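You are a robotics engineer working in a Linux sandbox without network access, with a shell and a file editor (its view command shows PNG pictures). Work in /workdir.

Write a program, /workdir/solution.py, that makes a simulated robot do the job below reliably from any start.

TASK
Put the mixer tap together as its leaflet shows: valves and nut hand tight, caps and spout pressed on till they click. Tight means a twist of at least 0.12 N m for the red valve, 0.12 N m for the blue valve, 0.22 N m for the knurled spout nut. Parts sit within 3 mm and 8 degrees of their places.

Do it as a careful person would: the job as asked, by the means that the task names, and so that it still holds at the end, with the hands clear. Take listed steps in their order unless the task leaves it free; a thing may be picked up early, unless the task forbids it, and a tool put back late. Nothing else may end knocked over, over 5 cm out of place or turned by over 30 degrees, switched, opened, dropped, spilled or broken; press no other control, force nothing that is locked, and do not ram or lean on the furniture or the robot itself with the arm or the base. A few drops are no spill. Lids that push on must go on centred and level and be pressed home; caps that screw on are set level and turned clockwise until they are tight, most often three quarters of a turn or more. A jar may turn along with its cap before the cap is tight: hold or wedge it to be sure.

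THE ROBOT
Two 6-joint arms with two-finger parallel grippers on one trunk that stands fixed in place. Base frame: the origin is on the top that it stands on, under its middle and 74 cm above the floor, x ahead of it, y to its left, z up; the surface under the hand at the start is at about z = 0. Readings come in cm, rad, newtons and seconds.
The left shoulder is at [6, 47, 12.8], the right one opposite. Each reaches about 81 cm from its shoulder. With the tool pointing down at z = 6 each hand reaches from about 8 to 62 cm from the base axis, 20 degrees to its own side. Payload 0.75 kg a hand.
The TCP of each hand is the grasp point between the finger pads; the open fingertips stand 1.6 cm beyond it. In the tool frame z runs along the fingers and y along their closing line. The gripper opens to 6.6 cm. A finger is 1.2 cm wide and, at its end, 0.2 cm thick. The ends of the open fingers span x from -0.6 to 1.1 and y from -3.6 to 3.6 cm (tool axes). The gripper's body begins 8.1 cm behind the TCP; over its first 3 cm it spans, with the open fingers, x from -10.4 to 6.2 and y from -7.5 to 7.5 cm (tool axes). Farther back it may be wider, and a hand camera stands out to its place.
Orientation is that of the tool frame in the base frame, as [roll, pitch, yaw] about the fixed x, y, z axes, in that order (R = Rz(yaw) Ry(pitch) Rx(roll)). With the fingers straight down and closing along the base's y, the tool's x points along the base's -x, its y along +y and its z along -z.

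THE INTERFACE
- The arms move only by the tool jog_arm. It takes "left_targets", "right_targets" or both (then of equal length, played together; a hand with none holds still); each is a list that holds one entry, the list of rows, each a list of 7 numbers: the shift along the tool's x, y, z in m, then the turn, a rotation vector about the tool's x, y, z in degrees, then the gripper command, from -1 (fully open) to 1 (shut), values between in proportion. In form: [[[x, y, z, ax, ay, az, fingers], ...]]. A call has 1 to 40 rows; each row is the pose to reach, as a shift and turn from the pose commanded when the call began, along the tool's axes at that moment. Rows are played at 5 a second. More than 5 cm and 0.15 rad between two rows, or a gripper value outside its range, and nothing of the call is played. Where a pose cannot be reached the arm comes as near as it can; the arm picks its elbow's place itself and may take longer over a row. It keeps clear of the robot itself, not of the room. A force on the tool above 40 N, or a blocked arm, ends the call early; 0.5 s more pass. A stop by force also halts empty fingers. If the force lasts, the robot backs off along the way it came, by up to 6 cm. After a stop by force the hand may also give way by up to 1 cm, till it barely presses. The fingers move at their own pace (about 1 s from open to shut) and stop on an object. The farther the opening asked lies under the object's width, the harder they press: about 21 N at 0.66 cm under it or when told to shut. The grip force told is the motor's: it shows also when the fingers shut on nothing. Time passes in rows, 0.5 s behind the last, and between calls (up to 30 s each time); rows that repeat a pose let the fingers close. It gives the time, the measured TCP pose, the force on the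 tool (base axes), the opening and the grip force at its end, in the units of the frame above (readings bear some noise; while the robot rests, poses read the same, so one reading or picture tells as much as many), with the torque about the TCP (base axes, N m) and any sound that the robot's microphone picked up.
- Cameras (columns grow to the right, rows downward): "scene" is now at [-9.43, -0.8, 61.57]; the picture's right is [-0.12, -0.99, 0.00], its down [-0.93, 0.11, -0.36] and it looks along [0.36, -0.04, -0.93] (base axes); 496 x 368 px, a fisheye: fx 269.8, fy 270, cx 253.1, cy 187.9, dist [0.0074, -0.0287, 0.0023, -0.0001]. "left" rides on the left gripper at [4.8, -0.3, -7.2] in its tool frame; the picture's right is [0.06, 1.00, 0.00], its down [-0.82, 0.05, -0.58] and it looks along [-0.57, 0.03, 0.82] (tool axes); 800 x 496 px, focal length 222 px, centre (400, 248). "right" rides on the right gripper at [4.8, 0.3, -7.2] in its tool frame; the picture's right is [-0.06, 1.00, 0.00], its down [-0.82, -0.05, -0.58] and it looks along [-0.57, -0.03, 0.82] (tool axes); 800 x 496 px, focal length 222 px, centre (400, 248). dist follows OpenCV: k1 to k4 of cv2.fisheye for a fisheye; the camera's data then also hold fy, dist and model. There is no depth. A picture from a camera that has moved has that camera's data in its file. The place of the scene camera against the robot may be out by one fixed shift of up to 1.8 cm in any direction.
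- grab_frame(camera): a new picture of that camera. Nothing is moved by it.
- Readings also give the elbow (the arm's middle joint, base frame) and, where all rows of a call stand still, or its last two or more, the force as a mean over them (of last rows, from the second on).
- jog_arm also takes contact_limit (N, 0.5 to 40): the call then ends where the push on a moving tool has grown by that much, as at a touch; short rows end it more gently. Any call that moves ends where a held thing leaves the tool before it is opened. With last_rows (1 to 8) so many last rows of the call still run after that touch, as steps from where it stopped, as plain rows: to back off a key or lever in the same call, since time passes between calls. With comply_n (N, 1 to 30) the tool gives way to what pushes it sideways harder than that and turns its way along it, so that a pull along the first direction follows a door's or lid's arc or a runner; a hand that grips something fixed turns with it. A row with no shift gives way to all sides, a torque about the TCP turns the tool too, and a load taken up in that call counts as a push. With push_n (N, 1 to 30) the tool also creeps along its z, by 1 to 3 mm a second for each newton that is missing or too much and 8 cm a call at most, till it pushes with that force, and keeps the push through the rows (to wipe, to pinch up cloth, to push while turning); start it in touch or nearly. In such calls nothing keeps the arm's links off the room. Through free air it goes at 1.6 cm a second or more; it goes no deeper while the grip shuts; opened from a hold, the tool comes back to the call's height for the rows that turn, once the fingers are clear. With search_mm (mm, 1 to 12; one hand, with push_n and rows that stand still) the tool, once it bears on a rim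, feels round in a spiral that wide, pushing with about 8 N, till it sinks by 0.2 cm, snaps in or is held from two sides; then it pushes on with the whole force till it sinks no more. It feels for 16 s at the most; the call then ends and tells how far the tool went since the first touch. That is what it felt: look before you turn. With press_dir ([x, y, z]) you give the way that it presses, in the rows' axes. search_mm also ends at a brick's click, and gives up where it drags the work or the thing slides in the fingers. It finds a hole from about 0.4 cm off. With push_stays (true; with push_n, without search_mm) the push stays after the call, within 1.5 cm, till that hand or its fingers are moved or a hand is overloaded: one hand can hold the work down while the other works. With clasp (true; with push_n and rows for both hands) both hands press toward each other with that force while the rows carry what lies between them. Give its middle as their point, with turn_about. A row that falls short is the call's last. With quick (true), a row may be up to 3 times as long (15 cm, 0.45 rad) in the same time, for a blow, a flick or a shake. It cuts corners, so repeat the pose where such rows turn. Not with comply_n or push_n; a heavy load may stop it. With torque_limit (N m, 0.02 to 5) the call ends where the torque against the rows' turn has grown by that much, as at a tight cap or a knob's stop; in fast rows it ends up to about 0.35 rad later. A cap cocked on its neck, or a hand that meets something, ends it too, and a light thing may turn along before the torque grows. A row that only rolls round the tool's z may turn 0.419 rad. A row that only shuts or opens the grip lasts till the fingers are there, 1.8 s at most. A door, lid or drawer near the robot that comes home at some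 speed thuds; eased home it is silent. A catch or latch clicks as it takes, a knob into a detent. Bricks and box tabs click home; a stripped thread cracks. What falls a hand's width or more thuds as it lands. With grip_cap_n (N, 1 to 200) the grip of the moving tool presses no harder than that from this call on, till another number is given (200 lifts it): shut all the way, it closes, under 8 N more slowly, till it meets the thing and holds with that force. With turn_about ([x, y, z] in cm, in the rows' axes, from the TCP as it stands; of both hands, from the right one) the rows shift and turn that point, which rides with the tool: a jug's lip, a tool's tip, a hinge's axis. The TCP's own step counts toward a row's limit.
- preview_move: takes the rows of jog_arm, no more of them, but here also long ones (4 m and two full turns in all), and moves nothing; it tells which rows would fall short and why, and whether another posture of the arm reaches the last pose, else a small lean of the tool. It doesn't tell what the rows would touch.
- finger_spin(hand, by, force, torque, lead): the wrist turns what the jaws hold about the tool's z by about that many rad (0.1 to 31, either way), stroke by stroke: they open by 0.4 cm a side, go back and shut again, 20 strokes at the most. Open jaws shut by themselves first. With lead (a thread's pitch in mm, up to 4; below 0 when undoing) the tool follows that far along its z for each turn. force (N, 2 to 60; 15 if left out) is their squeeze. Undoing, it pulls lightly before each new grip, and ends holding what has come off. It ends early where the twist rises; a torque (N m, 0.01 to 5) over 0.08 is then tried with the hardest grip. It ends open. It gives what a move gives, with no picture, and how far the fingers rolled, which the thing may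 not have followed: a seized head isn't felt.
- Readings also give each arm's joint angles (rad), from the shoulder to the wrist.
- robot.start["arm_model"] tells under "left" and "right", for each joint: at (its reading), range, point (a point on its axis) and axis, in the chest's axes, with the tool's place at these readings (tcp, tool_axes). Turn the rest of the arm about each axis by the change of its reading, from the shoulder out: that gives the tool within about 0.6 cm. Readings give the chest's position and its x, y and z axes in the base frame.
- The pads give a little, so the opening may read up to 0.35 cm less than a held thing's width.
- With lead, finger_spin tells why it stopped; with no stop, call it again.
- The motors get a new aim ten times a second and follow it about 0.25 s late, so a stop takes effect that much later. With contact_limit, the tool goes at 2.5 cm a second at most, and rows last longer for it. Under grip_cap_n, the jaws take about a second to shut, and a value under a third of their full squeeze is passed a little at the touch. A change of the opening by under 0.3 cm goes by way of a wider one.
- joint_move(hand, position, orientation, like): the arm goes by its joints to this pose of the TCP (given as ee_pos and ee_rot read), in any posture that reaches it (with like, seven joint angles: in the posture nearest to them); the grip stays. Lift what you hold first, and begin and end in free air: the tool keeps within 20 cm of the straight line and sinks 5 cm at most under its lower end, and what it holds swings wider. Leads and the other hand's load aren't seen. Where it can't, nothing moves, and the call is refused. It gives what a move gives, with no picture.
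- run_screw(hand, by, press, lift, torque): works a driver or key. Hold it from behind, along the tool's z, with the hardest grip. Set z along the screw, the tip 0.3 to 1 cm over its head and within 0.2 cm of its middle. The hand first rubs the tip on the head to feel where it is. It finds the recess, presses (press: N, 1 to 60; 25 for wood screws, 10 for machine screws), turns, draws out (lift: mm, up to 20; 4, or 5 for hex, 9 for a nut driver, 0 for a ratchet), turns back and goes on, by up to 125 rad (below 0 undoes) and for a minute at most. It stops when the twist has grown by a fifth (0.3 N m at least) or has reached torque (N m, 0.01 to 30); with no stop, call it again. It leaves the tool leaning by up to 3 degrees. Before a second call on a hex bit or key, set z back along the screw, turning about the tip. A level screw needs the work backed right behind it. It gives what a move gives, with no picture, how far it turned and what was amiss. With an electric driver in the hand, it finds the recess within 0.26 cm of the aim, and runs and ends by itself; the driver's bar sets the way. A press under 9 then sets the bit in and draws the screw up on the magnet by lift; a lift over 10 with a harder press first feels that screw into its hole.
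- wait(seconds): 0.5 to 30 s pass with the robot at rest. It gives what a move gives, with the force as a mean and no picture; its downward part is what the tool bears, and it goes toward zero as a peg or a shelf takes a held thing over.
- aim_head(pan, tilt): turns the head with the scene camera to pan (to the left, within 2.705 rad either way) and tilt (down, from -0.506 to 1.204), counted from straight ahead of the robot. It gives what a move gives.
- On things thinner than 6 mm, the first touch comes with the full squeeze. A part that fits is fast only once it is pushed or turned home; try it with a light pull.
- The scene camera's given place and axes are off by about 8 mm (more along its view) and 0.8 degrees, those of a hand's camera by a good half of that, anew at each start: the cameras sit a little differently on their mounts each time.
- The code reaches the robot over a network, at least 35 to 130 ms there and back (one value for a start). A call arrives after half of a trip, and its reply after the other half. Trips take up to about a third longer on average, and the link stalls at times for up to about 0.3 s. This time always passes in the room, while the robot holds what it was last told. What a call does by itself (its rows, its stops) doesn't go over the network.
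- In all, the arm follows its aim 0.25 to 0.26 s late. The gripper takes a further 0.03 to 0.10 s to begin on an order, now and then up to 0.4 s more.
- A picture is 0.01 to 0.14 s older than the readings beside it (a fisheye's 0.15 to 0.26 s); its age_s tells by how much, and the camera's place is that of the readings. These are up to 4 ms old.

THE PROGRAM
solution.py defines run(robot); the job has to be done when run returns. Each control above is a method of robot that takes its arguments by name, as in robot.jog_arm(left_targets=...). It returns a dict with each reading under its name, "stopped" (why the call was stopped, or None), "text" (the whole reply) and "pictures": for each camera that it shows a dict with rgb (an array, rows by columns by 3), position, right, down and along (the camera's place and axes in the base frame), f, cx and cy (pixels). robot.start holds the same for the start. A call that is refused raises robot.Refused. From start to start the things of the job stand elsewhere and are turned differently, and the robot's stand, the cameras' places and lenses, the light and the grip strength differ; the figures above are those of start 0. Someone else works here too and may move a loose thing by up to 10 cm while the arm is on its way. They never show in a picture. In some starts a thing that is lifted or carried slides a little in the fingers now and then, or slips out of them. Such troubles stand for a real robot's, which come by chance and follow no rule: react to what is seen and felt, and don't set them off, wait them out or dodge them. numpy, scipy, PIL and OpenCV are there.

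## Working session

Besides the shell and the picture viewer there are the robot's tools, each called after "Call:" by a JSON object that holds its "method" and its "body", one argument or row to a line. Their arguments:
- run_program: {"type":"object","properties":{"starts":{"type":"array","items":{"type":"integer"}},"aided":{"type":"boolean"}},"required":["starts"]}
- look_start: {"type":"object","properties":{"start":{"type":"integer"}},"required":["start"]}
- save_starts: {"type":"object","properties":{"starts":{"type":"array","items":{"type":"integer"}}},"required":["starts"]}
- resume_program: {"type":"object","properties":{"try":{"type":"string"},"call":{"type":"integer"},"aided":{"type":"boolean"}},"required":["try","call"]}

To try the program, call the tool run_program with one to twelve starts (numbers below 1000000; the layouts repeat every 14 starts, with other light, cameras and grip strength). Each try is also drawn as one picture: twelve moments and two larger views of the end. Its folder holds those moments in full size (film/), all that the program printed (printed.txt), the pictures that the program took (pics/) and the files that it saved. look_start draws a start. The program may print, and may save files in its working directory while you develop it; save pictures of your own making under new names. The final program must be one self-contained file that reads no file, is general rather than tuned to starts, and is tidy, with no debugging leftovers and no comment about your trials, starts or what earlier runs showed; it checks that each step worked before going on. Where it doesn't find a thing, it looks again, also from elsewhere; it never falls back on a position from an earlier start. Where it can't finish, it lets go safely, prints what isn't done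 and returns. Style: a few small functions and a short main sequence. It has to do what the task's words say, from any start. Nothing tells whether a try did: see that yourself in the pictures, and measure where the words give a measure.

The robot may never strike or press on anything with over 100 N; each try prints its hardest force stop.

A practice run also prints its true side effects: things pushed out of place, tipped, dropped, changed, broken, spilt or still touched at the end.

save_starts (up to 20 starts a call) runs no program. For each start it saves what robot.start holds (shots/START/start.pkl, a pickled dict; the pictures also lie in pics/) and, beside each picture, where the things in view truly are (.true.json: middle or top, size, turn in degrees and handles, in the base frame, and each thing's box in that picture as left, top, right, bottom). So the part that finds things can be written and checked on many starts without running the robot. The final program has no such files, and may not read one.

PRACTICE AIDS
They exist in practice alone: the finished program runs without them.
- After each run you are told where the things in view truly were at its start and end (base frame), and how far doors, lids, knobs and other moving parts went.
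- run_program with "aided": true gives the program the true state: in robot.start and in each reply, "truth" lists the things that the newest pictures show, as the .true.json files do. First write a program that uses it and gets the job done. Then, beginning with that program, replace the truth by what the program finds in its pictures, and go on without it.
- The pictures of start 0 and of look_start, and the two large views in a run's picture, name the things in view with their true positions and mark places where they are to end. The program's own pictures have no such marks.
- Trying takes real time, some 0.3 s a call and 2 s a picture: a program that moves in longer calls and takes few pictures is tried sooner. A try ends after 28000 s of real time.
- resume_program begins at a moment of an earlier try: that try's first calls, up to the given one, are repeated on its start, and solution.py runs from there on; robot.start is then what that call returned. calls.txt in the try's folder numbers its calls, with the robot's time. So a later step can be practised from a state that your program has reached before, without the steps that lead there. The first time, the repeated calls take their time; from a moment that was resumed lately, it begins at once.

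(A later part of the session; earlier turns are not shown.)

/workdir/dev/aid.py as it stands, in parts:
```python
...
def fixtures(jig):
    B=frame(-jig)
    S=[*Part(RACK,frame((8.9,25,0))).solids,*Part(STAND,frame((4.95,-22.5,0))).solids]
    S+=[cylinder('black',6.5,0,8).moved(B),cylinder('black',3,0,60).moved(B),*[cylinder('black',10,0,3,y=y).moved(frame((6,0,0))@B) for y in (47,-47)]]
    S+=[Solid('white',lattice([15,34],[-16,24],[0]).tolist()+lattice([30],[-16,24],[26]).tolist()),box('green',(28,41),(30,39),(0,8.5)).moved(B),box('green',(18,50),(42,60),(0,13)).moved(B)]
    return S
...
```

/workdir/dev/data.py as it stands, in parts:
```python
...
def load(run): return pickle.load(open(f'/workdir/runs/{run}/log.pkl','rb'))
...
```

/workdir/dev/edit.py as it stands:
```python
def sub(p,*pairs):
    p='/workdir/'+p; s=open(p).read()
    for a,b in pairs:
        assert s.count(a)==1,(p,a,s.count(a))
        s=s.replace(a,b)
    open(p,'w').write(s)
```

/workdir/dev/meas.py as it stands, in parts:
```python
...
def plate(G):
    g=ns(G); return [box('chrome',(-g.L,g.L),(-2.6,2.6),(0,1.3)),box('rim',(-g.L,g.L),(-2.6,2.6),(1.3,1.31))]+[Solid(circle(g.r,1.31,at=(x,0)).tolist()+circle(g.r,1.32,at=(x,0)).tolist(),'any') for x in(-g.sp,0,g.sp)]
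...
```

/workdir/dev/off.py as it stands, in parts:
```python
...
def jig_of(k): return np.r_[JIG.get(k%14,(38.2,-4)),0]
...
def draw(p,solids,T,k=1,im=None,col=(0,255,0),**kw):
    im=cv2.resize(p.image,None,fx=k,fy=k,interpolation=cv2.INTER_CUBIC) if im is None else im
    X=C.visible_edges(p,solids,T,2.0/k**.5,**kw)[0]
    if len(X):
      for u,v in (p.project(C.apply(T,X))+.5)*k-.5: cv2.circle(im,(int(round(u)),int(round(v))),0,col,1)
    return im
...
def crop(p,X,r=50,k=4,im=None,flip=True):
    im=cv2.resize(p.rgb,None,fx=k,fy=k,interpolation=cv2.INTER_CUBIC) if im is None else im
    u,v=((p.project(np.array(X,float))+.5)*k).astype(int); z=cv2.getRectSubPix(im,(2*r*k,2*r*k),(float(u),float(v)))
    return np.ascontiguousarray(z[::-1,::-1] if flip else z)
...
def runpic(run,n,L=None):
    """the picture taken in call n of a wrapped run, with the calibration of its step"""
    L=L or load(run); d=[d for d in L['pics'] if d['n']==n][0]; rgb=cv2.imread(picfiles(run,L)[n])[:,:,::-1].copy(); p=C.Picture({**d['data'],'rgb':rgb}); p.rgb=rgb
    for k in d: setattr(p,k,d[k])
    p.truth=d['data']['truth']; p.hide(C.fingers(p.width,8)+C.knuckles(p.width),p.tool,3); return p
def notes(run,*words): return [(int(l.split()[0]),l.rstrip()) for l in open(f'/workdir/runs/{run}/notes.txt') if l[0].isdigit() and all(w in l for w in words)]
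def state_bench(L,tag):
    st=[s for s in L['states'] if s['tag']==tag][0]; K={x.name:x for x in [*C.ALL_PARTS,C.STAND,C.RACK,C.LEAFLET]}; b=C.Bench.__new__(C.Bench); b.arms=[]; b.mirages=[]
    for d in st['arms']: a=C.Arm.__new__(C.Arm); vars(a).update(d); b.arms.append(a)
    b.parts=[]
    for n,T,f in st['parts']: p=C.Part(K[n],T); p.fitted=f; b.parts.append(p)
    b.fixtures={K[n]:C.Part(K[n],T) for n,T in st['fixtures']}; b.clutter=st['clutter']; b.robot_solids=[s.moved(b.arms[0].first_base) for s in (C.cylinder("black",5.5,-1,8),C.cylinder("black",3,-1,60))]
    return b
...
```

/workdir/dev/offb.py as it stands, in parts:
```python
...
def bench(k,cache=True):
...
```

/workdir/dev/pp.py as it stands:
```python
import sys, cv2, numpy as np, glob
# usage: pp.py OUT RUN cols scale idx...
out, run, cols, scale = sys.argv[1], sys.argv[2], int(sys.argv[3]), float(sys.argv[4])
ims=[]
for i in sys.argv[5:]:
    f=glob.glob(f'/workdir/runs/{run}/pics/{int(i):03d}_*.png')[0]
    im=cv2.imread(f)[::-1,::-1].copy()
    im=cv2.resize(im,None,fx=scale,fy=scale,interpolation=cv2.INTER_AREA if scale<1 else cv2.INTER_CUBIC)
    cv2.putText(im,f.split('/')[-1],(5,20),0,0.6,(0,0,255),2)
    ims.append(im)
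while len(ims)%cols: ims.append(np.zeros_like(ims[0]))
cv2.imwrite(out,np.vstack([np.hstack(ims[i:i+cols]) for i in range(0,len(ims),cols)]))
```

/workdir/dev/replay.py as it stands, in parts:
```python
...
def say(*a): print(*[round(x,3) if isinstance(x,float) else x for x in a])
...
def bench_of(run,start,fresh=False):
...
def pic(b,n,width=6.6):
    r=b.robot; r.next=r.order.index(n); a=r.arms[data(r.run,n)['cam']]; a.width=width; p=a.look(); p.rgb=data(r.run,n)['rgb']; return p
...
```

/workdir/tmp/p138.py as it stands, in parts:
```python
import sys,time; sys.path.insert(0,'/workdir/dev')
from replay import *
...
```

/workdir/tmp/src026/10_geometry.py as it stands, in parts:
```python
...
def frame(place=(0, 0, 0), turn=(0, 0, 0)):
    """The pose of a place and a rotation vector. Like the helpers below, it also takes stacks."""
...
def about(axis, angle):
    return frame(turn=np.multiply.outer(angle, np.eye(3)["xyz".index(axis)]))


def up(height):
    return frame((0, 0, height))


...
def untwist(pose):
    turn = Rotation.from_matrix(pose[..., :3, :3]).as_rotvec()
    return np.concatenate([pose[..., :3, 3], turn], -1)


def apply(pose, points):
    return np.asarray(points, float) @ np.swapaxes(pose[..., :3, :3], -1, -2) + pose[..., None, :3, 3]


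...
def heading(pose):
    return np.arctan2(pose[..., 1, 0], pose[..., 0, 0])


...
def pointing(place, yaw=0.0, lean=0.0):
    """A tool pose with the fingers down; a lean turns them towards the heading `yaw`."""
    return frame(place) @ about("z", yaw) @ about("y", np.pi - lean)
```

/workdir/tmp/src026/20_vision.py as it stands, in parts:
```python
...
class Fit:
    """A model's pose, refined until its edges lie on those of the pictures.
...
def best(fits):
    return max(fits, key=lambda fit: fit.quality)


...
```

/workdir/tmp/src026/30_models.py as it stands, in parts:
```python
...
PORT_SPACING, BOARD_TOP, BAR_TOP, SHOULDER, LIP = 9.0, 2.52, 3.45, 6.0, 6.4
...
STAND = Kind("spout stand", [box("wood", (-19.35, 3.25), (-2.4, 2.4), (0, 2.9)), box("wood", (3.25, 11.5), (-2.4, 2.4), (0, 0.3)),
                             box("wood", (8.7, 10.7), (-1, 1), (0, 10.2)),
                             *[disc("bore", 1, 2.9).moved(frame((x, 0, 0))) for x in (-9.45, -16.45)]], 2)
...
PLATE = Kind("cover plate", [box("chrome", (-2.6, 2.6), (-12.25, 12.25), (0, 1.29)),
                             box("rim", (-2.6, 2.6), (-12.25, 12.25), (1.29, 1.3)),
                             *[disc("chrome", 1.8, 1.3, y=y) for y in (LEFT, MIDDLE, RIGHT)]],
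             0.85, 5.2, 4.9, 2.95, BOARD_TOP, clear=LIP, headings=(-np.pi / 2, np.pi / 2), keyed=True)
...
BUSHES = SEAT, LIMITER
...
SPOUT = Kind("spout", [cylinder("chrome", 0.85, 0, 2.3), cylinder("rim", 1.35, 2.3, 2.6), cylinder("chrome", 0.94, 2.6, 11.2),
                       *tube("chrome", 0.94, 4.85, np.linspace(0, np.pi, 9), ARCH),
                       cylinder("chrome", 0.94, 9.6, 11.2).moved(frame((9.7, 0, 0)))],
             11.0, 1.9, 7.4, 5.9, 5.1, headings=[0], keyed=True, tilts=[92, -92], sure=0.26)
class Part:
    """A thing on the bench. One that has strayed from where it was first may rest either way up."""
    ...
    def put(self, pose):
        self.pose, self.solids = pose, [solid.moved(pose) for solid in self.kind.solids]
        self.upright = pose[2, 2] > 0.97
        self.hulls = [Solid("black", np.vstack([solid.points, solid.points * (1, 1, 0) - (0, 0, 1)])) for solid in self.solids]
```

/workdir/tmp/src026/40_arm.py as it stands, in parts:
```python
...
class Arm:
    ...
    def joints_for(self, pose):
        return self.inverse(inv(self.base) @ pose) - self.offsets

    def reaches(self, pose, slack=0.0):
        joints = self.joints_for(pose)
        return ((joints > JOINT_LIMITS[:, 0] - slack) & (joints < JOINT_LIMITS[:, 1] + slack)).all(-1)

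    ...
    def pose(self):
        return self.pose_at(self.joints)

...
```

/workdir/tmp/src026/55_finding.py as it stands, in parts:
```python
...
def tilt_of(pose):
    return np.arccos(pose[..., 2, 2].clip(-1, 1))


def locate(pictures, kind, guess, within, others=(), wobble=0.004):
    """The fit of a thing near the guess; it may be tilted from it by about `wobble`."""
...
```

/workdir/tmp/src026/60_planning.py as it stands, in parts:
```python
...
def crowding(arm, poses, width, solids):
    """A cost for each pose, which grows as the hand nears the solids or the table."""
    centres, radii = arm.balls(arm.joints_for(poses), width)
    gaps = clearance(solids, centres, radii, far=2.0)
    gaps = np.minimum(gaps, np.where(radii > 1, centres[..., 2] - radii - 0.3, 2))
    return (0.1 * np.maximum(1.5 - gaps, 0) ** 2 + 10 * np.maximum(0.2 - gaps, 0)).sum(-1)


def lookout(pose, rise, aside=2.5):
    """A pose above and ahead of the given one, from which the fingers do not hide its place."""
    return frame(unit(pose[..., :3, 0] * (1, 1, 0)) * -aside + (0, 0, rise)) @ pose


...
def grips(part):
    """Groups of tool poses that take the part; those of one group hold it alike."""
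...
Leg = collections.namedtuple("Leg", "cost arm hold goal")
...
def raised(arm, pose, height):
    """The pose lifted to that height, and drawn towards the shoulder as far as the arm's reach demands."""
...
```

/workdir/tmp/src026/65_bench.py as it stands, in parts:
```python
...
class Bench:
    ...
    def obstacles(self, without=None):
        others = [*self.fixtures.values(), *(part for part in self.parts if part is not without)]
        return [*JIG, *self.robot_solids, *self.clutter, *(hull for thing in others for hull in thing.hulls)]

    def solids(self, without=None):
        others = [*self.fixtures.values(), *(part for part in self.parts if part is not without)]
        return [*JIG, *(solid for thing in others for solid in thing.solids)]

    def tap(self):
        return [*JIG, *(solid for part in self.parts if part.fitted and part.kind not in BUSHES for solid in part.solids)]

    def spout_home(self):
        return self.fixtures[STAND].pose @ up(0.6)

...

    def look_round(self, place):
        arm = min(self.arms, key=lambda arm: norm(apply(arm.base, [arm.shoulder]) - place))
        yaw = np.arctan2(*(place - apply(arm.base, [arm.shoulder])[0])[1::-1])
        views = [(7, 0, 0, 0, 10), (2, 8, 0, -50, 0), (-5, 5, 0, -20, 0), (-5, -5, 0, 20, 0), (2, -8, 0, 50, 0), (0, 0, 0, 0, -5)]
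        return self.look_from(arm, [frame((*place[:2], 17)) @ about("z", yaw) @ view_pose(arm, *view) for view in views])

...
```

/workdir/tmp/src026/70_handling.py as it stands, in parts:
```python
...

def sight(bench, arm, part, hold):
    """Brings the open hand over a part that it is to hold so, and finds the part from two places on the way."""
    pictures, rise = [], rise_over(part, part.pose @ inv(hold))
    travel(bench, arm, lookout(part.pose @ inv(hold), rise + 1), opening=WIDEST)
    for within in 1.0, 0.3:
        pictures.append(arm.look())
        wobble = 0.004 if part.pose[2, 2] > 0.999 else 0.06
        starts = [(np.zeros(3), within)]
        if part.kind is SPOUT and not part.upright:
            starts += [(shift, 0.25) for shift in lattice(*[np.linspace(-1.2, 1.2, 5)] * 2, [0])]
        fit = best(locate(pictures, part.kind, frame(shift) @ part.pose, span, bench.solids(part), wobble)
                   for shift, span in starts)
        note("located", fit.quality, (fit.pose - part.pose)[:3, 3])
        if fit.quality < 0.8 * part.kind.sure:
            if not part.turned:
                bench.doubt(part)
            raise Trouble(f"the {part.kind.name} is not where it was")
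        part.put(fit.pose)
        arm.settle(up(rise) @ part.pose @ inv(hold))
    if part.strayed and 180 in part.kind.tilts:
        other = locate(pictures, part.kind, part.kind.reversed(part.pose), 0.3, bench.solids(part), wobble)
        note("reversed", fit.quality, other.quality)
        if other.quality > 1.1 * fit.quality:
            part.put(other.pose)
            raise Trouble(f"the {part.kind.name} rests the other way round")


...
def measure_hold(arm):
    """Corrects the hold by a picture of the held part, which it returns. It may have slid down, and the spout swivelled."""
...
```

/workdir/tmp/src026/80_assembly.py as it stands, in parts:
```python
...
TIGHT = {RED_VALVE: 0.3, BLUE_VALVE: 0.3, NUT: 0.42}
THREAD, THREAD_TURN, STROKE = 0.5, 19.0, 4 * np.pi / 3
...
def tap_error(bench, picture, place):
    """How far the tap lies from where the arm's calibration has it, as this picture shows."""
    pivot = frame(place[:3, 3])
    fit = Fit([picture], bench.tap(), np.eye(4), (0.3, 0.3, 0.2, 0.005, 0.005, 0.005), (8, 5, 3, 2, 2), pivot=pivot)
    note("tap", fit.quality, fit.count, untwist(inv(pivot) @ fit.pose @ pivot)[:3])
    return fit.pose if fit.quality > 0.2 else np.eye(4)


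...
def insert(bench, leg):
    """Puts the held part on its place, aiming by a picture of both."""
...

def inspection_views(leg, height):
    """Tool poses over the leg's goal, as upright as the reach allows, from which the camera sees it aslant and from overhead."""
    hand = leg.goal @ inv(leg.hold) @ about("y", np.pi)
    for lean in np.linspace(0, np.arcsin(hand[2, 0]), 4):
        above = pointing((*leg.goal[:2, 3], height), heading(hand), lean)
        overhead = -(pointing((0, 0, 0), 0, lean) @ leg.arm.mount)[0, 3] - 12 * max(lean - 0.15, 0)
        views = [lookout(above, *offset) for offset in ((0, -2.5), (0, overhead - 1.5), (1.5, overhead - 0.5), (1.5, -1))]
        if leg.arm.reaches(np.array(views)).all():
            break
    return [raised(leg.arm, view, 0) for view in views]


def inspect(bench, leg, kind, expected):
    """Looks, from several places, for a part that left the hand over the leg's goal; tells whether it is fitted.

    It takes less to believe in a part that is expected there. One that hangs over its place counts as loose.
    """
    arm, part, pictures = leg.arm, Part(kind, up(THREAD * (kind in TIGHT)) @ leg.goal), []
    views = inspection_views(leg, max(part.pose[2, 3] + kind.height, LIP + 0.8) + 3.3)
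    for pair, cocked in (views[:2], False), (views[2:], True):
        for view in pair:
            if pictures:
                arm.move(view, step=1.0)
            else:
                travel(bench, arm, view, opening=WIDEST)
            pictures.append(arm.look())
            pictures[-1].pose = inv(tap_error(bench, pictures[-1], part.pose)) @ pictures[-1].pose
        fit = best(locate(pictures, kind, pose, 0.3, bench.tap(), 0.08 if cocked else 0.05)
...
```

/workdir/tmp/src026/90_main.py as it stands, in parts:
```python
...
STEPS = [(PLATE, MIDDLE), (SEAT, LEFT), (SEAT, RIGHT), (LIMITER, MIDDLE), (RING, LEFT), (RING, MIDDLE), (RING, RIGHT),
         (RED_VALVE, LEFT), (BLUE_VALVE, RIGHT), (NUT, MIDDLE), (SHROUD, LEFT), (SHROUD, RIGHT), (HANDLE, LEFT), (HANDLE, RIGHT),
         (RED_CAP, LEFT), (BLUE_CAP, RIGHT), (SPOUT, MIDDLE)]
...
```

```bash
cd /workdir && export OMP_NUM_THREADS=1 OPENBLAS_NUM_THREADS=1; python - <<'EOF'
import sys
sys.path.insert(0,'/workdir/dev')
from edit import sub
sub('src/70_handling.py',
('''def sight(bench, arm, part, hold):
''','''def has_slid(bench, picture, plate):
    """Whether the plate has slid along its length, which its long edges do not tell."""
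    fit = best(locate([picture], PLATE, plate.pose @ frame((0, shift, 0)), 1.0, bench.solids(plate)) for shift in range(-4, 5, 2))
    return norm((fit.pose - plate.pose)[:3, 3]) > 1.2


def sight(bench, arm, part, hold):
'''),
('''        if fit.quality < 0.8 * part.kind.sure:
''','''        if fit.quality < 0.8 * part.kind.sure or (part.kind is PLATE and has_slid(bench, pictures[-1], part)):
'''))
sub('src/65_bench.py',
('''    def look_round(self, place):
        arm = min(self.arms, key=lambda arm: norm(apply(arm.base, [arm.shoulder]) - place))
        yaw = np.arctan2(*(place - apply(arm.base, [arm.shoulder])[0])[1::-1])
''','''    def facing(self, place):
        """The arm that is nearer to a place, and the heading from its shoulder to there."""
        arm = min(self.arms, key=lambda arm: norm(apply(arm.base, [arm.shoulder]) - place))
        return arm, np.arctan2(*(place - apply(arm.base, [arm.shoulder])[0])[1::-1])

    def look_round(self, place):
        arm, yaw = self.facing(place)
'''))
sub('src/80_assembly.py',
('''def inspection_views(leg, height):
    """Tool poses over the leg's goal, as upright as the reach allows, from which the camera sees it aslant and from overhead."""
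    hand = leg.goal @ inv(leg.hold) @ about("y", np.pi)
    for lean in np.linspace(0, np.arcsin(hand[2, 0]), 4):
        above = pointing((*leg.goal[:2, 3], height), heading(hand), lean)
        overhead = -(pointing((0, 0, 0), 0, lean) @ leg.arm.mount)[0, 3] - 12 * max(lean - 0.15, 0)
        views = [lookout(above, *offset) for offset in ((0, -2.5), (0, overhead - 1.5), (1.5, overhead - 0.5), (1.5, -1))]
        if leg.arm.reaches(np.array(views)).all():
            break
    return [raised(leg.arm, view, 0) for view in views]
''','''def inspection_views(bench, leg, kind, height):
    """An arm, and its poses over the leg's goal from which it sees that aslant and from overhead, as upright as it can.

    Only the nearer arm is sure to get far enough over a port to see a bush in it.
    """
    hand = leg.goal @ inv(leg.hold) @ about("y", np.pi)
    arm, yaw, utmost = leg.arm, heading(hand), np.arcsin(hand[2, 0])
    if kind in BUSHES and bench.facing(leg.goal[:3, 3])[0] is not arm:
        (arm, yaw), utmost = bench.facing(leg.goal[:3, 3]), 0.3
    for lean in np.linspace(0, utmost, 4):
        above = pointing((*leg.goal[:2, 3], height), yaw, lean)
        overhead = -(pointing((0, 0, 0), 0, lean) @ arm.mount)[0, 3] - 12 * max(lean - 0.15, 0)
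        views = [lookout(above, *offset) for offset in ((0, -2.5), (0, overhead - 1.5), (1.5, overhead - 0.5), (1.5, -1))]
        if arm.reaches(np.array(views)).all():
            break
    return arm, [raised(arm, view, 0) for view in views]
'''),
('''    arm, part, pictures = leg.arm, Part(kind, up(THREAD * (kind in TIGHT)) @ leg.goal), []
    views = inspection_views(leg, max(part.pose[2, 3] + kind.height, LIP + 0.8) + 3.3)
''','''    part, pictures = Part(kind, up(THREAD * (kind in TIGHT)) @ leg.goal), []
    arm, views = inspection_views(bench, leg, kind, max(part.pose[2, 3] + kind.height, LIP + 0.8) + 3.3)
'''))
EOF
./build.sh; cat > tmp/slid.py <<'EOF'
import sys,time; sys.path.insert(0,'/workdir/dev')
from off import *
C.note=lambda *a:None
out=[]
for run in sorted(os.path.basename(r) for r in glob.glob('/workdir/runs/02[015]_*')):
    try:
        L=load(run); b=state_bench(L,'plate+0')
    except Exception as e: print(run,'skip',repr(e)[:60]); continue
    N=notes(run,'plate+0','located'); G=notes(run,'plate+0','grip 5')
    if not G: continue
    ns=[n for n,l in N if n<G[0][0]][-2:]; part=[p for p in b.parts if p.kind is C.PLATE][0]
    b.parts=[p for p in b.parts if p is part or C.norm((p.pose-part.pose)[:2,3])>13 or p.pose[2,3]<0.7]
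    P=[runpic(run,n,L) for n in ns]; row=[]
    for i,within in enumerate((1.0,0.3)):
        fit=C.locate(P[:i+1],C.PLATE,part.pose,within,b.solids(part))
        qs=[C.locate([P[i]],C.PLATE,part.pose@C.frame((0,s,0)),1.0,b.solids(part)).quality for s in range(-4,5,2)]
        row.append(f"{qs[2]:.2f}/{max(qs[:2]+qs[3:]):.2f} {'SLID' if C.has_slid(b,P[i],part) else ''}"); part.put(fit.pose)
    out.append(run[:3]+'_'+run[9:]+' '+' '.join(row))
print(' | '.join(out))
EOF
python tmp/slid.py
```

```text
1776 dev/core.py
020_28 0.60/0.35  0.59/0.39  | 020_29 0.66/0.45  0.64/0.47  | 020_30 0.61/0.36  0.56/0.40  | 020_32 0.64/0.47  0.62/0.45  | 020_33 0.17/0.19 SLID 0.21/0.22 SLID | 020_34 0.55/0.39  0.53/0.38  | 020_36 0.49/0.37  0.52/0.40  | 020_37 0.59/0.42  0.54/0.45  | 020_38 0.47/0.34  0.52/0.39  | 020_39 0.51/0.41  0.53/0.43  | 020_40 0.46/0.30  0.39/0.31  | 020_41 0.57/0.38  0.59/0.41  | 021_42 0.59/0.33  0.58/0.40  | 021_43 0.65/0.43  0.59/0.48  | 021_44 0.59/0.38  0.58/0.42  | 021_45 0.66/0.40  0.61/0.45  | 021_46 0.56/0.45  0.60/0.48  | 021_47 0.47/0.40  0.55/0.42  | 021_48 0.51/0.32  0.47/0.36  | 021_49 0.53/0.36  0.52/0.38  | 021_50 0.66/0.46  0.61/0.48  | 021_51 0.60/0.39  0.54/0.44  | 021_52 0.55/0.35  0.54/0.39  | 021_53 0.56/0.36  0.53/0.42  | 025_113 0.61/0.41  0.58/0.47  | 025_116 0.44/0.35  0.53/0.41  | 025_124 0.58/0.40  0.58/0.43  | 025_125 0.53/0.37  0.55/0.39  | 025_126 0.61/0.40  0.66/0.43  | 025_127 0.58/0.42  0.62/0.46  | 025_128 0.64/0.40  0.61/0.42  | 025_129 0.57/0.35  0.54/0.37  | 025_130 0.52/0.43  0.56/0.43  | 025_131 0.44/0.33  0.42/0.35  | 025_132 0.55/0.45  0.50/0.44  | 025_133 0.53/0.41  0.58/0.42 
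```

```bash
cd /workdir && export OMP_NUM_THREADS=1 OPENBLAS_NUM_THREADS=1; cat > tmp/insp.py <<'EOF'
import sys,time; sys.path.insert(0,'/workdir/dev')
from off import *
for run in ('025_start124','025_start126','025_start133','025_start128','021_start52','020_start38','021_start44'):
    L=load(run); b=state_bench(L,'seat+9'); row=[]
    for y in (9,0,-9):
        goal=C.frame((0,y,3.6)); near,yaw=b.facing(goal[:3,3]); far=[a for a in b.arms if a is not near][0]
        leg=C.Leg(0,far,C.inv(C.pointing((0,y,5),0,0.3))@goal,goal)
        arm,views=C.inspection_views(b,leg,C.SEAT,C.LIP+0.8+3.3); V=np.array(views)
        cam=(V@arm.mount)[:,:3,3]
        row.append(f"{y:+d} {arm.name} lean {np.degrees(C.tilt_of(C.about('x',np.pi)@V[0])):.0f} off {np.round(C.norm(cam[1:3,:2]-(0,y),axis=1),1)} crowd {C.crowding(arm,V,6.6,b.obstacles()).max():.2f} reach {arm.reaches(V).all()}")
    print(run,jig_of(int(run[9:]))[:2],' | '.join(row))
EOF
python tmp/insp.py; ls runs/026_start141/pics | grep png | tail -62 | tr '\n' ' '
```

```text
025_start124 [38.2 -4. ] +9 left lean 6 off [1.5 0.6] crowd 0.00 reach True | +0 right lean 6 off [1.5 0.5] crowd 0.00 reach True | -9 right lean 0 off [1.5 0.5] crowd 0.00 reach True
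025_start126 [33.2 -4. ] +9 left lean 0 off [1.6 0.6] crowd 0.00 reach True | +0 right lean 0 off [1.7 1. ] crowd 0.00 reach True | -9 right lean 0 off [1.7 1. ] crowd 0.00 reach True
025_start133 [33.2 -9. ] +9 left lean 6 off [1.5 0.5] crowd 0.00 reach True | +0 right lean 0 off [1.5 0.5] crowd 0.00 reach True | -9 right lean 0 off [1.5 0.5] crowd 0.00 reach True
025_start128 [33.2 -9. ] +9 left lean 6 off [1.5 0.5] crowd 0.00 reach True | +0 right lean 0 off [1.5 0.5] crowd 0.00 reach True | -9 right lean 0 off [1.5 0.5] crowd 0.00 reach True
021_start52 [ 38.2 -14. ] +9 right lean 0 off [1.6 0.8] crowd 0.00 reach True | +0 right lean 0 off [1.6 0.8] crowd 0.00 reach True | -9 right lean 0 off [1.6 0.8] crowd 0.00 reach True
020_start38 [ 38.2 -14. ] +9 right lean 0 off [1.5 0.5] crowd 0.00 reach True | +0 right lean 0 off [1.5 0.5] crowd 0.00 reach True | -9 right lean 0 off [1.5 0.5] crowd 0.00 reach True
021_start44 [33.2 -9. ] +9 left lean 6 off [1.5 0.5] crowd 0.00 reach True | +0 right lean 0 off [1.5 0.5] crowd 0.00 reach True | -9 right lean 0 off [1.5 0.5] crowd 0.00 reach True
426_left.png 473_right.png 476_right.png 485_right.png 487_right.png 497_right.png 500_right.png 509_right.png 516_right.png 518_right.png 520_right.png 522_right.png 565_right.png 568_right.png 577_right.png 591_right.png 593_right.png 595_right.png 597_right.png 653_left.png 655_left.png 663_left.png 675_left.png 677_left.png 679_left.png 682_left.png 691_left.png 698_right.png 701_right.png 709_right.png 721_right.png 723_right.png 727_left.png 729_left.png 737_left.png 749_left.png 751_left.png 753_left.png 755_left.png 763_left.png 771_right.png 773_right.png 782_right.png 802_right.png 804_right.png 806_right.png 808_right.png 818_right.png 829_right.png 831_right.png 834_right.png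 836_right.png 844_right.png 854_right.png 856_right.png 859_right.png 861_right.png 870_right.png 902_right.png 933_right.png 967_right.png 998_right.png 
```

```bash
cd /workdir && ls runs/026_start141/pics | grep png | sort -n | awk -F_ '$1>=850' | tr '\n' ' '; python dev/pp.py tmp/c.png 026_start141 3 0.62 859 861 870 902 933 $(ls runs/026_start141/pics | grep png | sort -n | awk -F_ '$1>=960{print $1}' | head -13)
```

```text
854_right.png 856_right.png 859_right.png 861_right.png 870_right.png 902_right.png 933_right.png 967_right.png 998_right.png 1031_right.png 1064_right.png 1066_right.png 1076_right.png 1091_right.png 1103_right.png 1105_right.png 1114_right.png 1130_right.png 1141_right.png 1143_right.png 1147_right.png 1149_right.png 1151_right.png 1153_right.png 1155_right.png 1157_right.png 1159_right.png 1161_right.png 1172_right.png 1178_right.png 1182_right.png 1184_right.png 1186_right.png 1188_right.png 1190_right.png 1192_right.png 1196_left.png 1198_left.png 1209_left.png 1229_left.png 1231_left.png 
```

View /workdir/tmp/c.png

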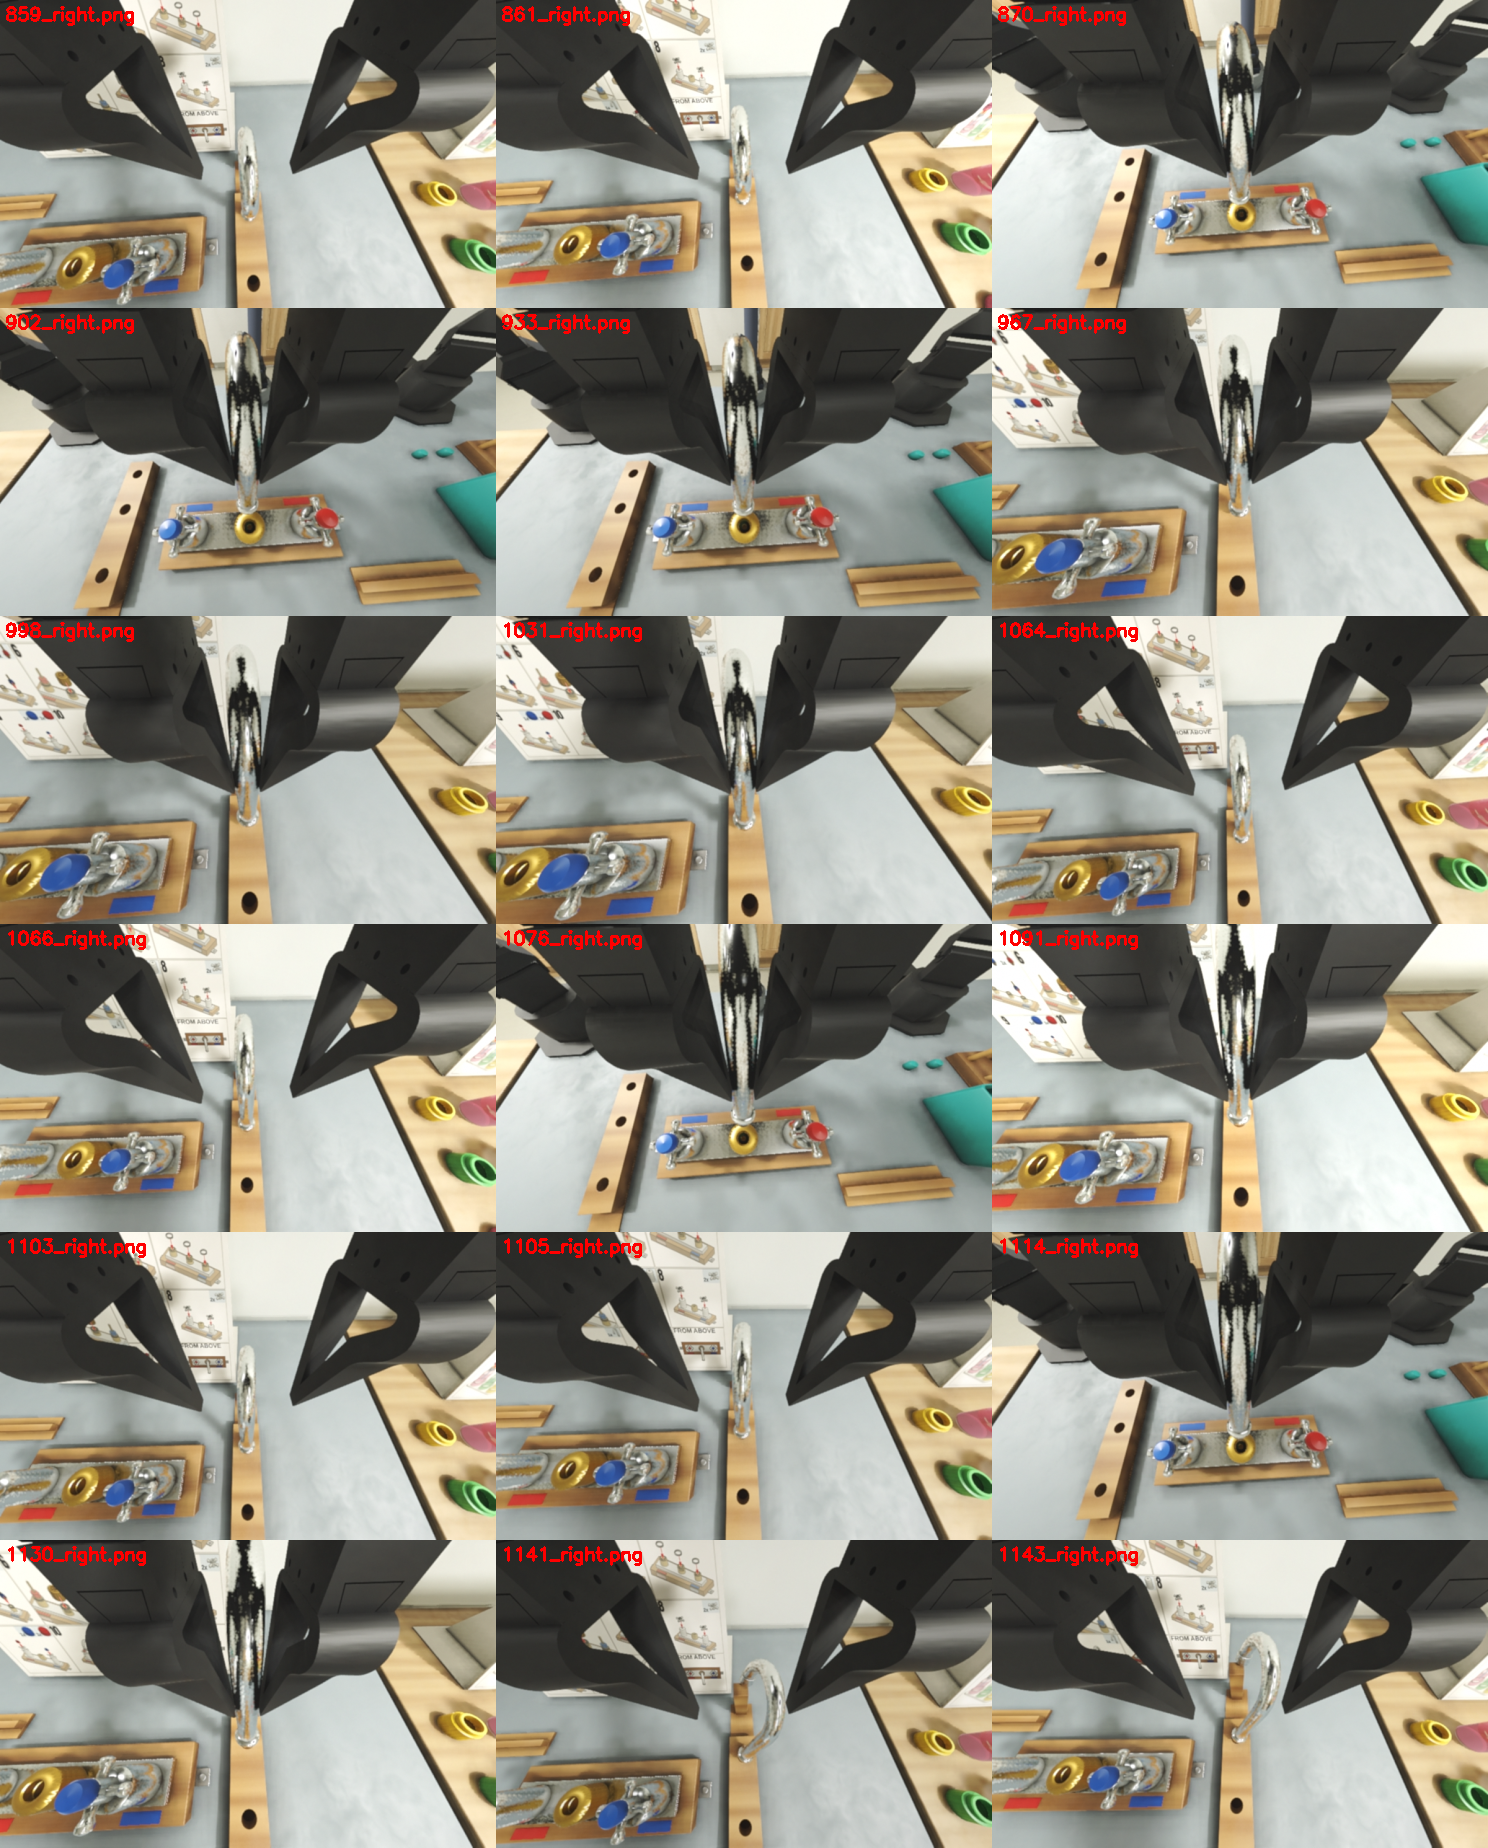

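```bash
cd /workdir && export OMP_NUM_THREADS=1 OPENBLAS_NUM_THREADS=1; cat > tmp/p141.py <<'EOF'
import sys,time; sys.path.insert(0,'/workdir/dev')
from replay import *
import off
b=bench_of('026_start141',141); part=[p for p in b.parts if p.kind is C.SPOUT][0]; arm=b.arms[1]
DEG=np.array([1,1,1,57.3,57.3,57.3])
say('spout',part.pose[:3,3],b.spout_home()[:3,3])
ims=[]
for sights,helds in (((859,861),(870,902,933,967)),((1064,1066),(1076,1091)),((1103,1105),(1114,1130))):
    P=[pic(b,n) for n in sights]; tool=arm.pose
    fit=C.locate(P,C.SPOUT,part.pose,1.0,b.solids(part)); part.put(fit.pose); say('sight',fit.quality,fit.pose[:3,3],np.degrees(C.tilt_of(fit.pose)),'lean',np.degrees(C.tilt_of(C.about('x',np.pi)@tool)))
    T=min((g[0] for g in C.grips(part)),key=lambda T:C.norm(T[:3,:3]-tool[:3,:3])); hold=C.inv(T)@part.pose
    arm.part,arm.hold=part,hold.copy()
    for n in helds:
        p=pic(b,n,1.8); arm.look=lambda p=p:p
        C.trace=lambda a,k,*r: say('  ',n,*r)
        free=p.free.copy(); C.measure_hold(arm); p.free=free; del arm.look
        held=arm.pose@hold; pivot=arm.pose@C.frame(C.PAD)
        fits=[C.Fit([p],C.SPOUT.solids,C.up(-s)@pivot@C.about('y',a)@C.inv(pivot)@held,(0.2,0.06,0.15,0.01,0.04,0.01),(8,6,4,3,2,2),pivot=pivot) for s in (-0.5,0,0.5,1,1.5,2) for a in np.linspace(-.39,.39,14)]
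        for f in sorted(fits,key=lambda f:-f.quality)[:2]: say('      wide',f.quality,f.count,C.untwist(C.inv(pivot)@f.pose@C.inv(held)@pivot)*DEG,'foot',(C.inv(arm.pose)@f.pose)[:3,3])
        say('      used foot',arm.hold[:3,3],'total',C.untwist(C.inv(pivot)@arm.pose@arm.hold@C.inv(held)@pivot)*DEG)
        im=off.draw(p,C.SPOUT.solids,arm.pose@arm.hold,2); ims.append(im[::-1,::-1][0:800,700:900][:,:,::-1])
cv2.imwrite('/workdir/tmp/d.png',np.hstack(ims))
EOF
python tmp/p141.py; grep -h "spout+0" runs/02[15]_*/notes.txt | grep " hold " | cut -d: -f2 | cut -c1-70 | head -30
```

```text
spout [  4.99 -22.38   0.54] [  4.96 -22.45   0.6 ]
sight 0.262 [  4.88 -21.96   0.52] 0.065 lean 10.156
   870 hold 0.473 150 [-0.12  0.01 -0.13 -0.09  4.76  0.56]
      wide 0.473 150 [-0.12  0.01 -0.13 -0.09  4.79  0.56] foot [-0.85  0.02 11.99]
      wide 0.464 147 [0.01 0.   0.41 0.05 3.15 0.04] foot [-1.02 -0.01 12.5 ]
      used foot [-0.85  0.02 11.99] total [-0.12  0.01 -0.13 -0.09  4.79  0.56]
   902 hold 0.493 157 [-0.04  0.   -0.06  0.    1.53  0.44]
      wide 0.453 157 [-0.18 -0.   -0.41 -0.13  7.    0.05] foot [-0.47  0.02 11.74]
      wide 0.445 142 [-0.11  0.03  0.98  0.21  4.41 -0.12] foot [-0.91 -0.01 13.09]
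      used foot [-0.6   0.01 11.96] total [-0.17  0.01 -0.18 -0.1   6.32  1.  ]
   933 hold 0.483 160 [-0.05  0.   -0.05 -0.17  1.52  0.36]
      wide 0.448 161 [-0.24 -0.01 -0.47 -0.31  8.67  0.19] foot [-0.22  0.05 11.69]
      wide 0.432 147 [ 0.01 -0.01  0.46 -0.09  5.32 -0.03] foot [-0.61  0.01 12.59]
      used foot [-0.36  0.04 11.92] total [-0.22  0.02 -0.23 -0.28  7.85  1.35]
   967 hold 0.372 164 [-0.1   0.01 -0.08  0.14  1.36 -0.02]
      wide 0.408 143 [-0.15  0.    1.91 -0.22  4.62  0.22] foot [-0.91  0.04 14.02]
      wide 0.395 140 [-0.13  0.04  1.41  0.15  1.5  -0.04] foot [-1.48  0.01 13.46]
      used foot [-0.2   0.03 11.85] total [-0.33  0.03 -0.31 -0.12  9.22  1.34]
sight 0.24 [  4.56 -21.96   0.52] 0.061 lean 10.471
   1076 hold 0.425 148 [-0.12 -0.01  0.07  0.13  1.4  -0.07]
      wide 0.428 90 [ -0.11  -0.12  -0.04  -0.65 -22.14  -0.25] foot [-5.71  0.02 10.44]
      wide 0.427 144 [-0.08 -0.01  0.32  0.13  0.38 -0.28] foot [-1.64 -0.03 12.33]
      used foot [-1.49 -0.03 12.11] total [-0.12 -0.01  0.07  0.14  1.4  -0.07]
   1091 hold 0.408 151 [-0.17 -0.    0.04 -0.04  0.76  0.  ]
      wide 0.45 135 [-0.13 -0.    0.94 -0.06 -5.21  0.05] foot [-2.75  0.01 12.72]
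      wide 0.44 111 [ -0.44  -0.02   1.87   0.09 -16.51  -0.12] foot [-5.1  -0.03 12.87]
      used foot [-1.51 -0.03 12.17] total [-0.29 -0.01  0.11  0.09  2.17 -0.07]
sight 0.321 [  5.23 -22.49   0.53] 0.089 lean 10.53
   1114 hold 0.391 146 [ 0.04 -0.02 -0.03 -0.27  0.43  0.12]
      wide 0.435 147 [-0.5  -0.02  2.02  0.49  4.98 -0.23] foot [-1.18 -0.1  14.14]
      wide 0.431 154 [ 0.03 -0.02 -0.51 -0.31  5.7   0.25] foot [-0.52  0.03 11.62]
      used foot [-1.51  0.03 11.98] total [ 0.04 -0.02 -0.03 -0.27  0.43  0.12]
   1130 hold 0.386 145 [-0.04  0.02  0.03 -0.05  1.15  0.08]
      wide 0.436 110 [ -0.23  -0.01   2.04  -0.26 -21.4    0.31] foot [-5.71  0.02 12.59]
      wide 0.432 147 [-0.39  0.09  1.57  0.41  5.55 -0.36] foot [-0.96  0.02 13.7 ]
      used foot [-1.33  0.05 12.04] total [ 0.   -0.   -0.   -0.32  1.59  0.21]
 hold 0.54 168 [-0.07 -0.01 -0.11 -0.29 0.47 0.11] | true [-7.60 0.10 
 hold 0.50 142 [0.01 0.00 0.13 -0.13 -2.42 0.01] | true [-7.30 0.10 9.
 hold 0.52 140 [0.05 -0.01 0.04 0.00 -0.08 0.18] | true [-7.20 -0.10 8
 hold 0.54 144 [0.07 0.02 -0.15 0.24 3.06 -0.10] | true [-7.30 0.10 8.
 hold 0.52 158 [-0.17 0.02 0.01 0.31 0.73 -0.18] | true [-7.40 0.00 9.
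 hold 0.56 141 [0.09 -0.08 0.07 -0.28 -0.29 0.27] | true [-7.60 -0.10 
 hold 0.55 146 [-0.13 0.01 -0.10 0.11 0.34 0.53] | true [-7.60 -0.10 9
 hold 0.59 147 [0.02 -0.02 -0.09 -0.20 -0.44 0.42] | true [-7.20 0.00 
 hold 0.46 168 [-0.04 0.01 0.01 -0.40 0.16 -0.44] | true [-7.50 0.00 8
 hold 0.50 149 [0.02 0.02 0.08 -0.84 -0.23 -0.07] | true [-7.40 -0.10 
 hold 0.54 163 [-0.04 -0.02 0.00 -0.23 -0.05 0.25] | true [-7.10 -0.10
 hold 0.56 161 [-0.01 0.02 0.02 -0.41 -0.49 -0.34] | true [-7.50 -0.20
 hold 0.47 159 [0.01 -0.03 0.02 -0.79 0.06 0.49] | true [-7.20 -0.10 9
 hold 0.49 140 [0.09 0.01 -0.03 -0.28 -0.05 -0.33] | true [-7.40 0.10 
 hold 0.45 149 [-0.11 -0.07 0.01 -0.60 0.39 -0.19] | true [-7.30 0.00 
 hold 0.50 150 [-0.10 -0.03 0.05 0.05 0.66 0.26] | true [-7.10 0.00 8.
 hold 0.55 146 [-0.00 -0.07 -0.06 -0.38 -0.02 0.07] | true [-7.40 0.10
 hold 0.45 163 [-0.12 0.03 0.01 0.59 1.39 -0.51] | true [-7.00 0.00 8.
 hold 0.54 149 [-0.03 -0.02 -0.03 -0.16 -0.02 0.15] | true [-7.60 -0.2
 hold 0.52 143 [-0.04 -0.03 0.04 -0.78 0.57 0.40] | true [-7.60 0.00 8
 hold 0.42 148 [0.03 -0.02 0.04 0.18 -0.22 0.39] | true [-7.20 0.20 9.
 hold 0.55 151 [-0.02 -0.07 0.05 -0.77 0.09 0.21] | true [-7.40 0.20 9
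 hold 0.50 157 [-0.02 0.00 0.01 -0.66 -0.17 -0.02] | true [-7.30 0.00 
```

View /workdir/tmp/d.png

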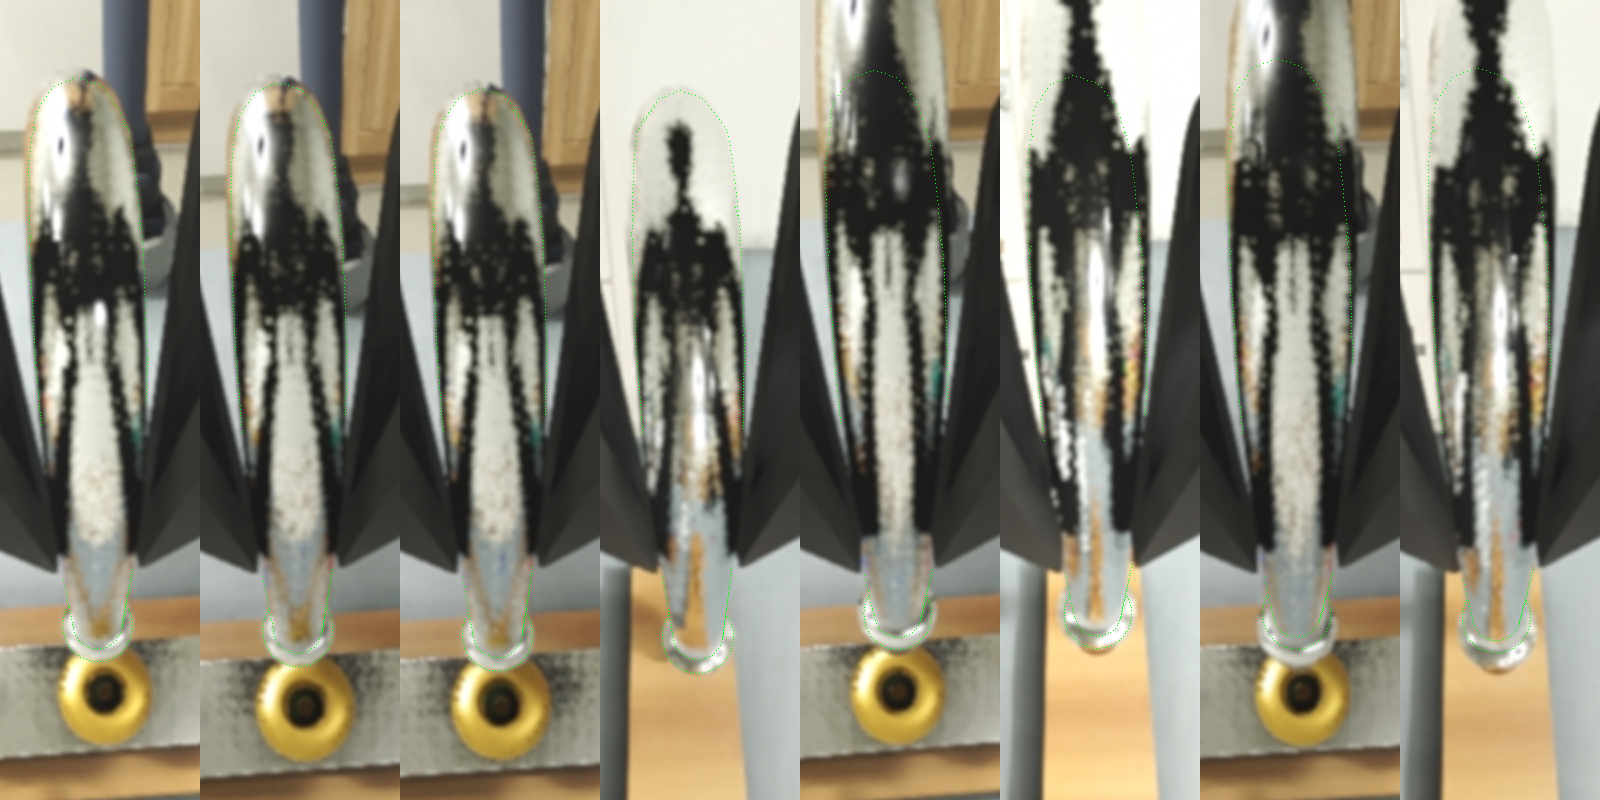

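```bash
cd /workdir && export OMP_NUM_THREADS=1 OPENBLAS_NUM_THREADS=1; cat > tmp/p141b.py <<'EOF'
import sys,time; sys.path.insert(0,'/workdir/dev')
from replay import *
import off
b=bench_of('026_start141',141); part=[p for p in b.parts if p.kind is C.SPOUT][0]; arm=b.arms[1]
b.parts=[part]
for k,y in C.STEPS[:-1]:
    p=C.Part(k,C.frame((0,y,k.seat))); p.fitted=True; b.parts.append(p)
DEG=np.array([1,1,1,57.3,57.3,57.3])
P=[pic(b,n) for n in (859,861)]; tool=arm.pose
for i,w in enumerate((1.0,0.3)):
    fit=C.locate(P[:i+1],C.SPOUT,part.pose,w,b.solids(part)); say('sight',fit.quality,fit.pose[:3,3],np.degrees(C.heading(fit.pose))); part.put(fit.pose)
ims=[]
for p in P:
    im=off.draw(p,C.SPOUT.solids,part.pose,4); im=off.draw(p,C.STAND.solids,b.fixtures[C.STAND].pose,4,im=im,col=(255,0,0)); ims.append(off.crop(p,(5,-22.4,8),r=80,k=4,im=im)[:,160:480,::-1])
T=min((g[0] for g in C.grips(part)),key=lambda T:C.norm(T[:3,:3]-tool[:3,:3])); hold=C.inv(T)@part.pose
arm.part,arm.hold=part,hold.copy(); C.note=say
goal=C.frame((0,0,5.1))@C.about('z',np.pi)
for n in (870,902,933):
    p=pic(b,n,1.8); arm.look=lambda p=p:p
    C.measure_hold(arm); del arm.look
    E=C.tap_error(b,p,C.up(2.3)@goal); say(n,'held',(arm.pose@arm.hold)[:3,3],np.degrees(C.tilt_of(arm.pose@arm.hold)),'joints at goal',arm.joints_for(C.up(2.3)@E@goal@C.inv(arm.hold)))
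    im=off.draw(p,b.tap(),E,8); im=off.draw(p,C.SPOUT.solids,arm.pose@arm.hold,8,im=im,col=(255,0,0)); ims.append(off.crop(p,(0,0,9),r=40,k=8,im=im)[:,160:480,::-1])
cv2.imwrite('/workdir/tmp/d.png',np.hstack(ims))
EOF
python tmp/p141b.py; grep -h "spout+0" runs/02[15]_*/notes.txt | grep -c " hop ";  for r in runs/02[015]_*; do echo -n "$(grep 'spout+0' $r/notes.txt | grep -c ' hop ') "; done; echo; sed -n '/^8[0-9][0-9] /p' runs/026_start141/calls.txt | sed -n 22,62p | tr '\n' ';'
```

```text
sight 0.367 [  4.8  -22.63   0.53] 0.169
sight 0.279 [  4.9  -22.54   0.58] 1.561
tap 0.45 618 [0.19 0.06 0.22]
870 held [-1.91 -0.17  9.26] 5.376 joints at goal [ 0.92  0.69  0.64 -0.    1.8  -2.26]
tap 0.431 629 [0.17 0.13 0.14]
902 held [-2.12 -0.05  8.75] 3.02 joints at goal [ 0.91  0.71  0.6   0.02  1.84 -2.27]
tap 0.426 626 [0.16 0.06 0.23]
933 held [-1.78  0.03  8.76] 3.684 joints at goal [ 0.9   0.73  0.55  0.04  1.87 -2.28]
33
1 1 34 1 0 0 1 1 29 1 0 1 1 13 1 1 1 1 1 0 1 1 1 1 1 1 1 1 1 1 0 1 0 1 1 1 
821 1281.2 s jog_arm;822 1282.5 s jog_arm;823 1283.7 s jog_arm;824 1284.8 s jog_arm;825 1286.0 s jog_arm;826 1287.3 s jog_arm;827 1288.7 s jog_arm;828 1289.9 s jog_arm;829 1291.0 s jog_arm;830 1292.2 s jog_arm;831 1293.6 s jog_arm;832 1294.9 s jog_arm;833 1296.1 s jog_arm;834 1297.2 s jog_arm;835 1298.4 s jog_arm;836 1299.8 s jog_arm;837 1301.2 s jog_arm;838 1302.3 s jog_arm;839 1303.3 s jog_arm;840 1304.2 s jog_arm;841 1305.6 s jog_arm;842 1307.0 s jog_arm;843 1308.3 s jog_arm;844 1310.3 s jog_arm;845 1310.4 s grab_frame;846 1313.3 s jog_arm;847 1314.5 s jog_arm;848 1315.8 s jog_arm;849 1316.8 s jog_arm;850 1317.9 s jog_arm;851 1318.9 s jog_arm;852 1320.2 s jog_arm;853 1321.6 s jog_arm;854 1322.8 s jog_arm;855 1323.9 s jog_arm;856 1325.1 s jog_arm;857 1326.5 s jog_arm;858 1327.8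 s jog_arm;859 1329.0 s jog_arm;860 1330.1 s jog_arm;861 1331.3 s jog_arm;
```

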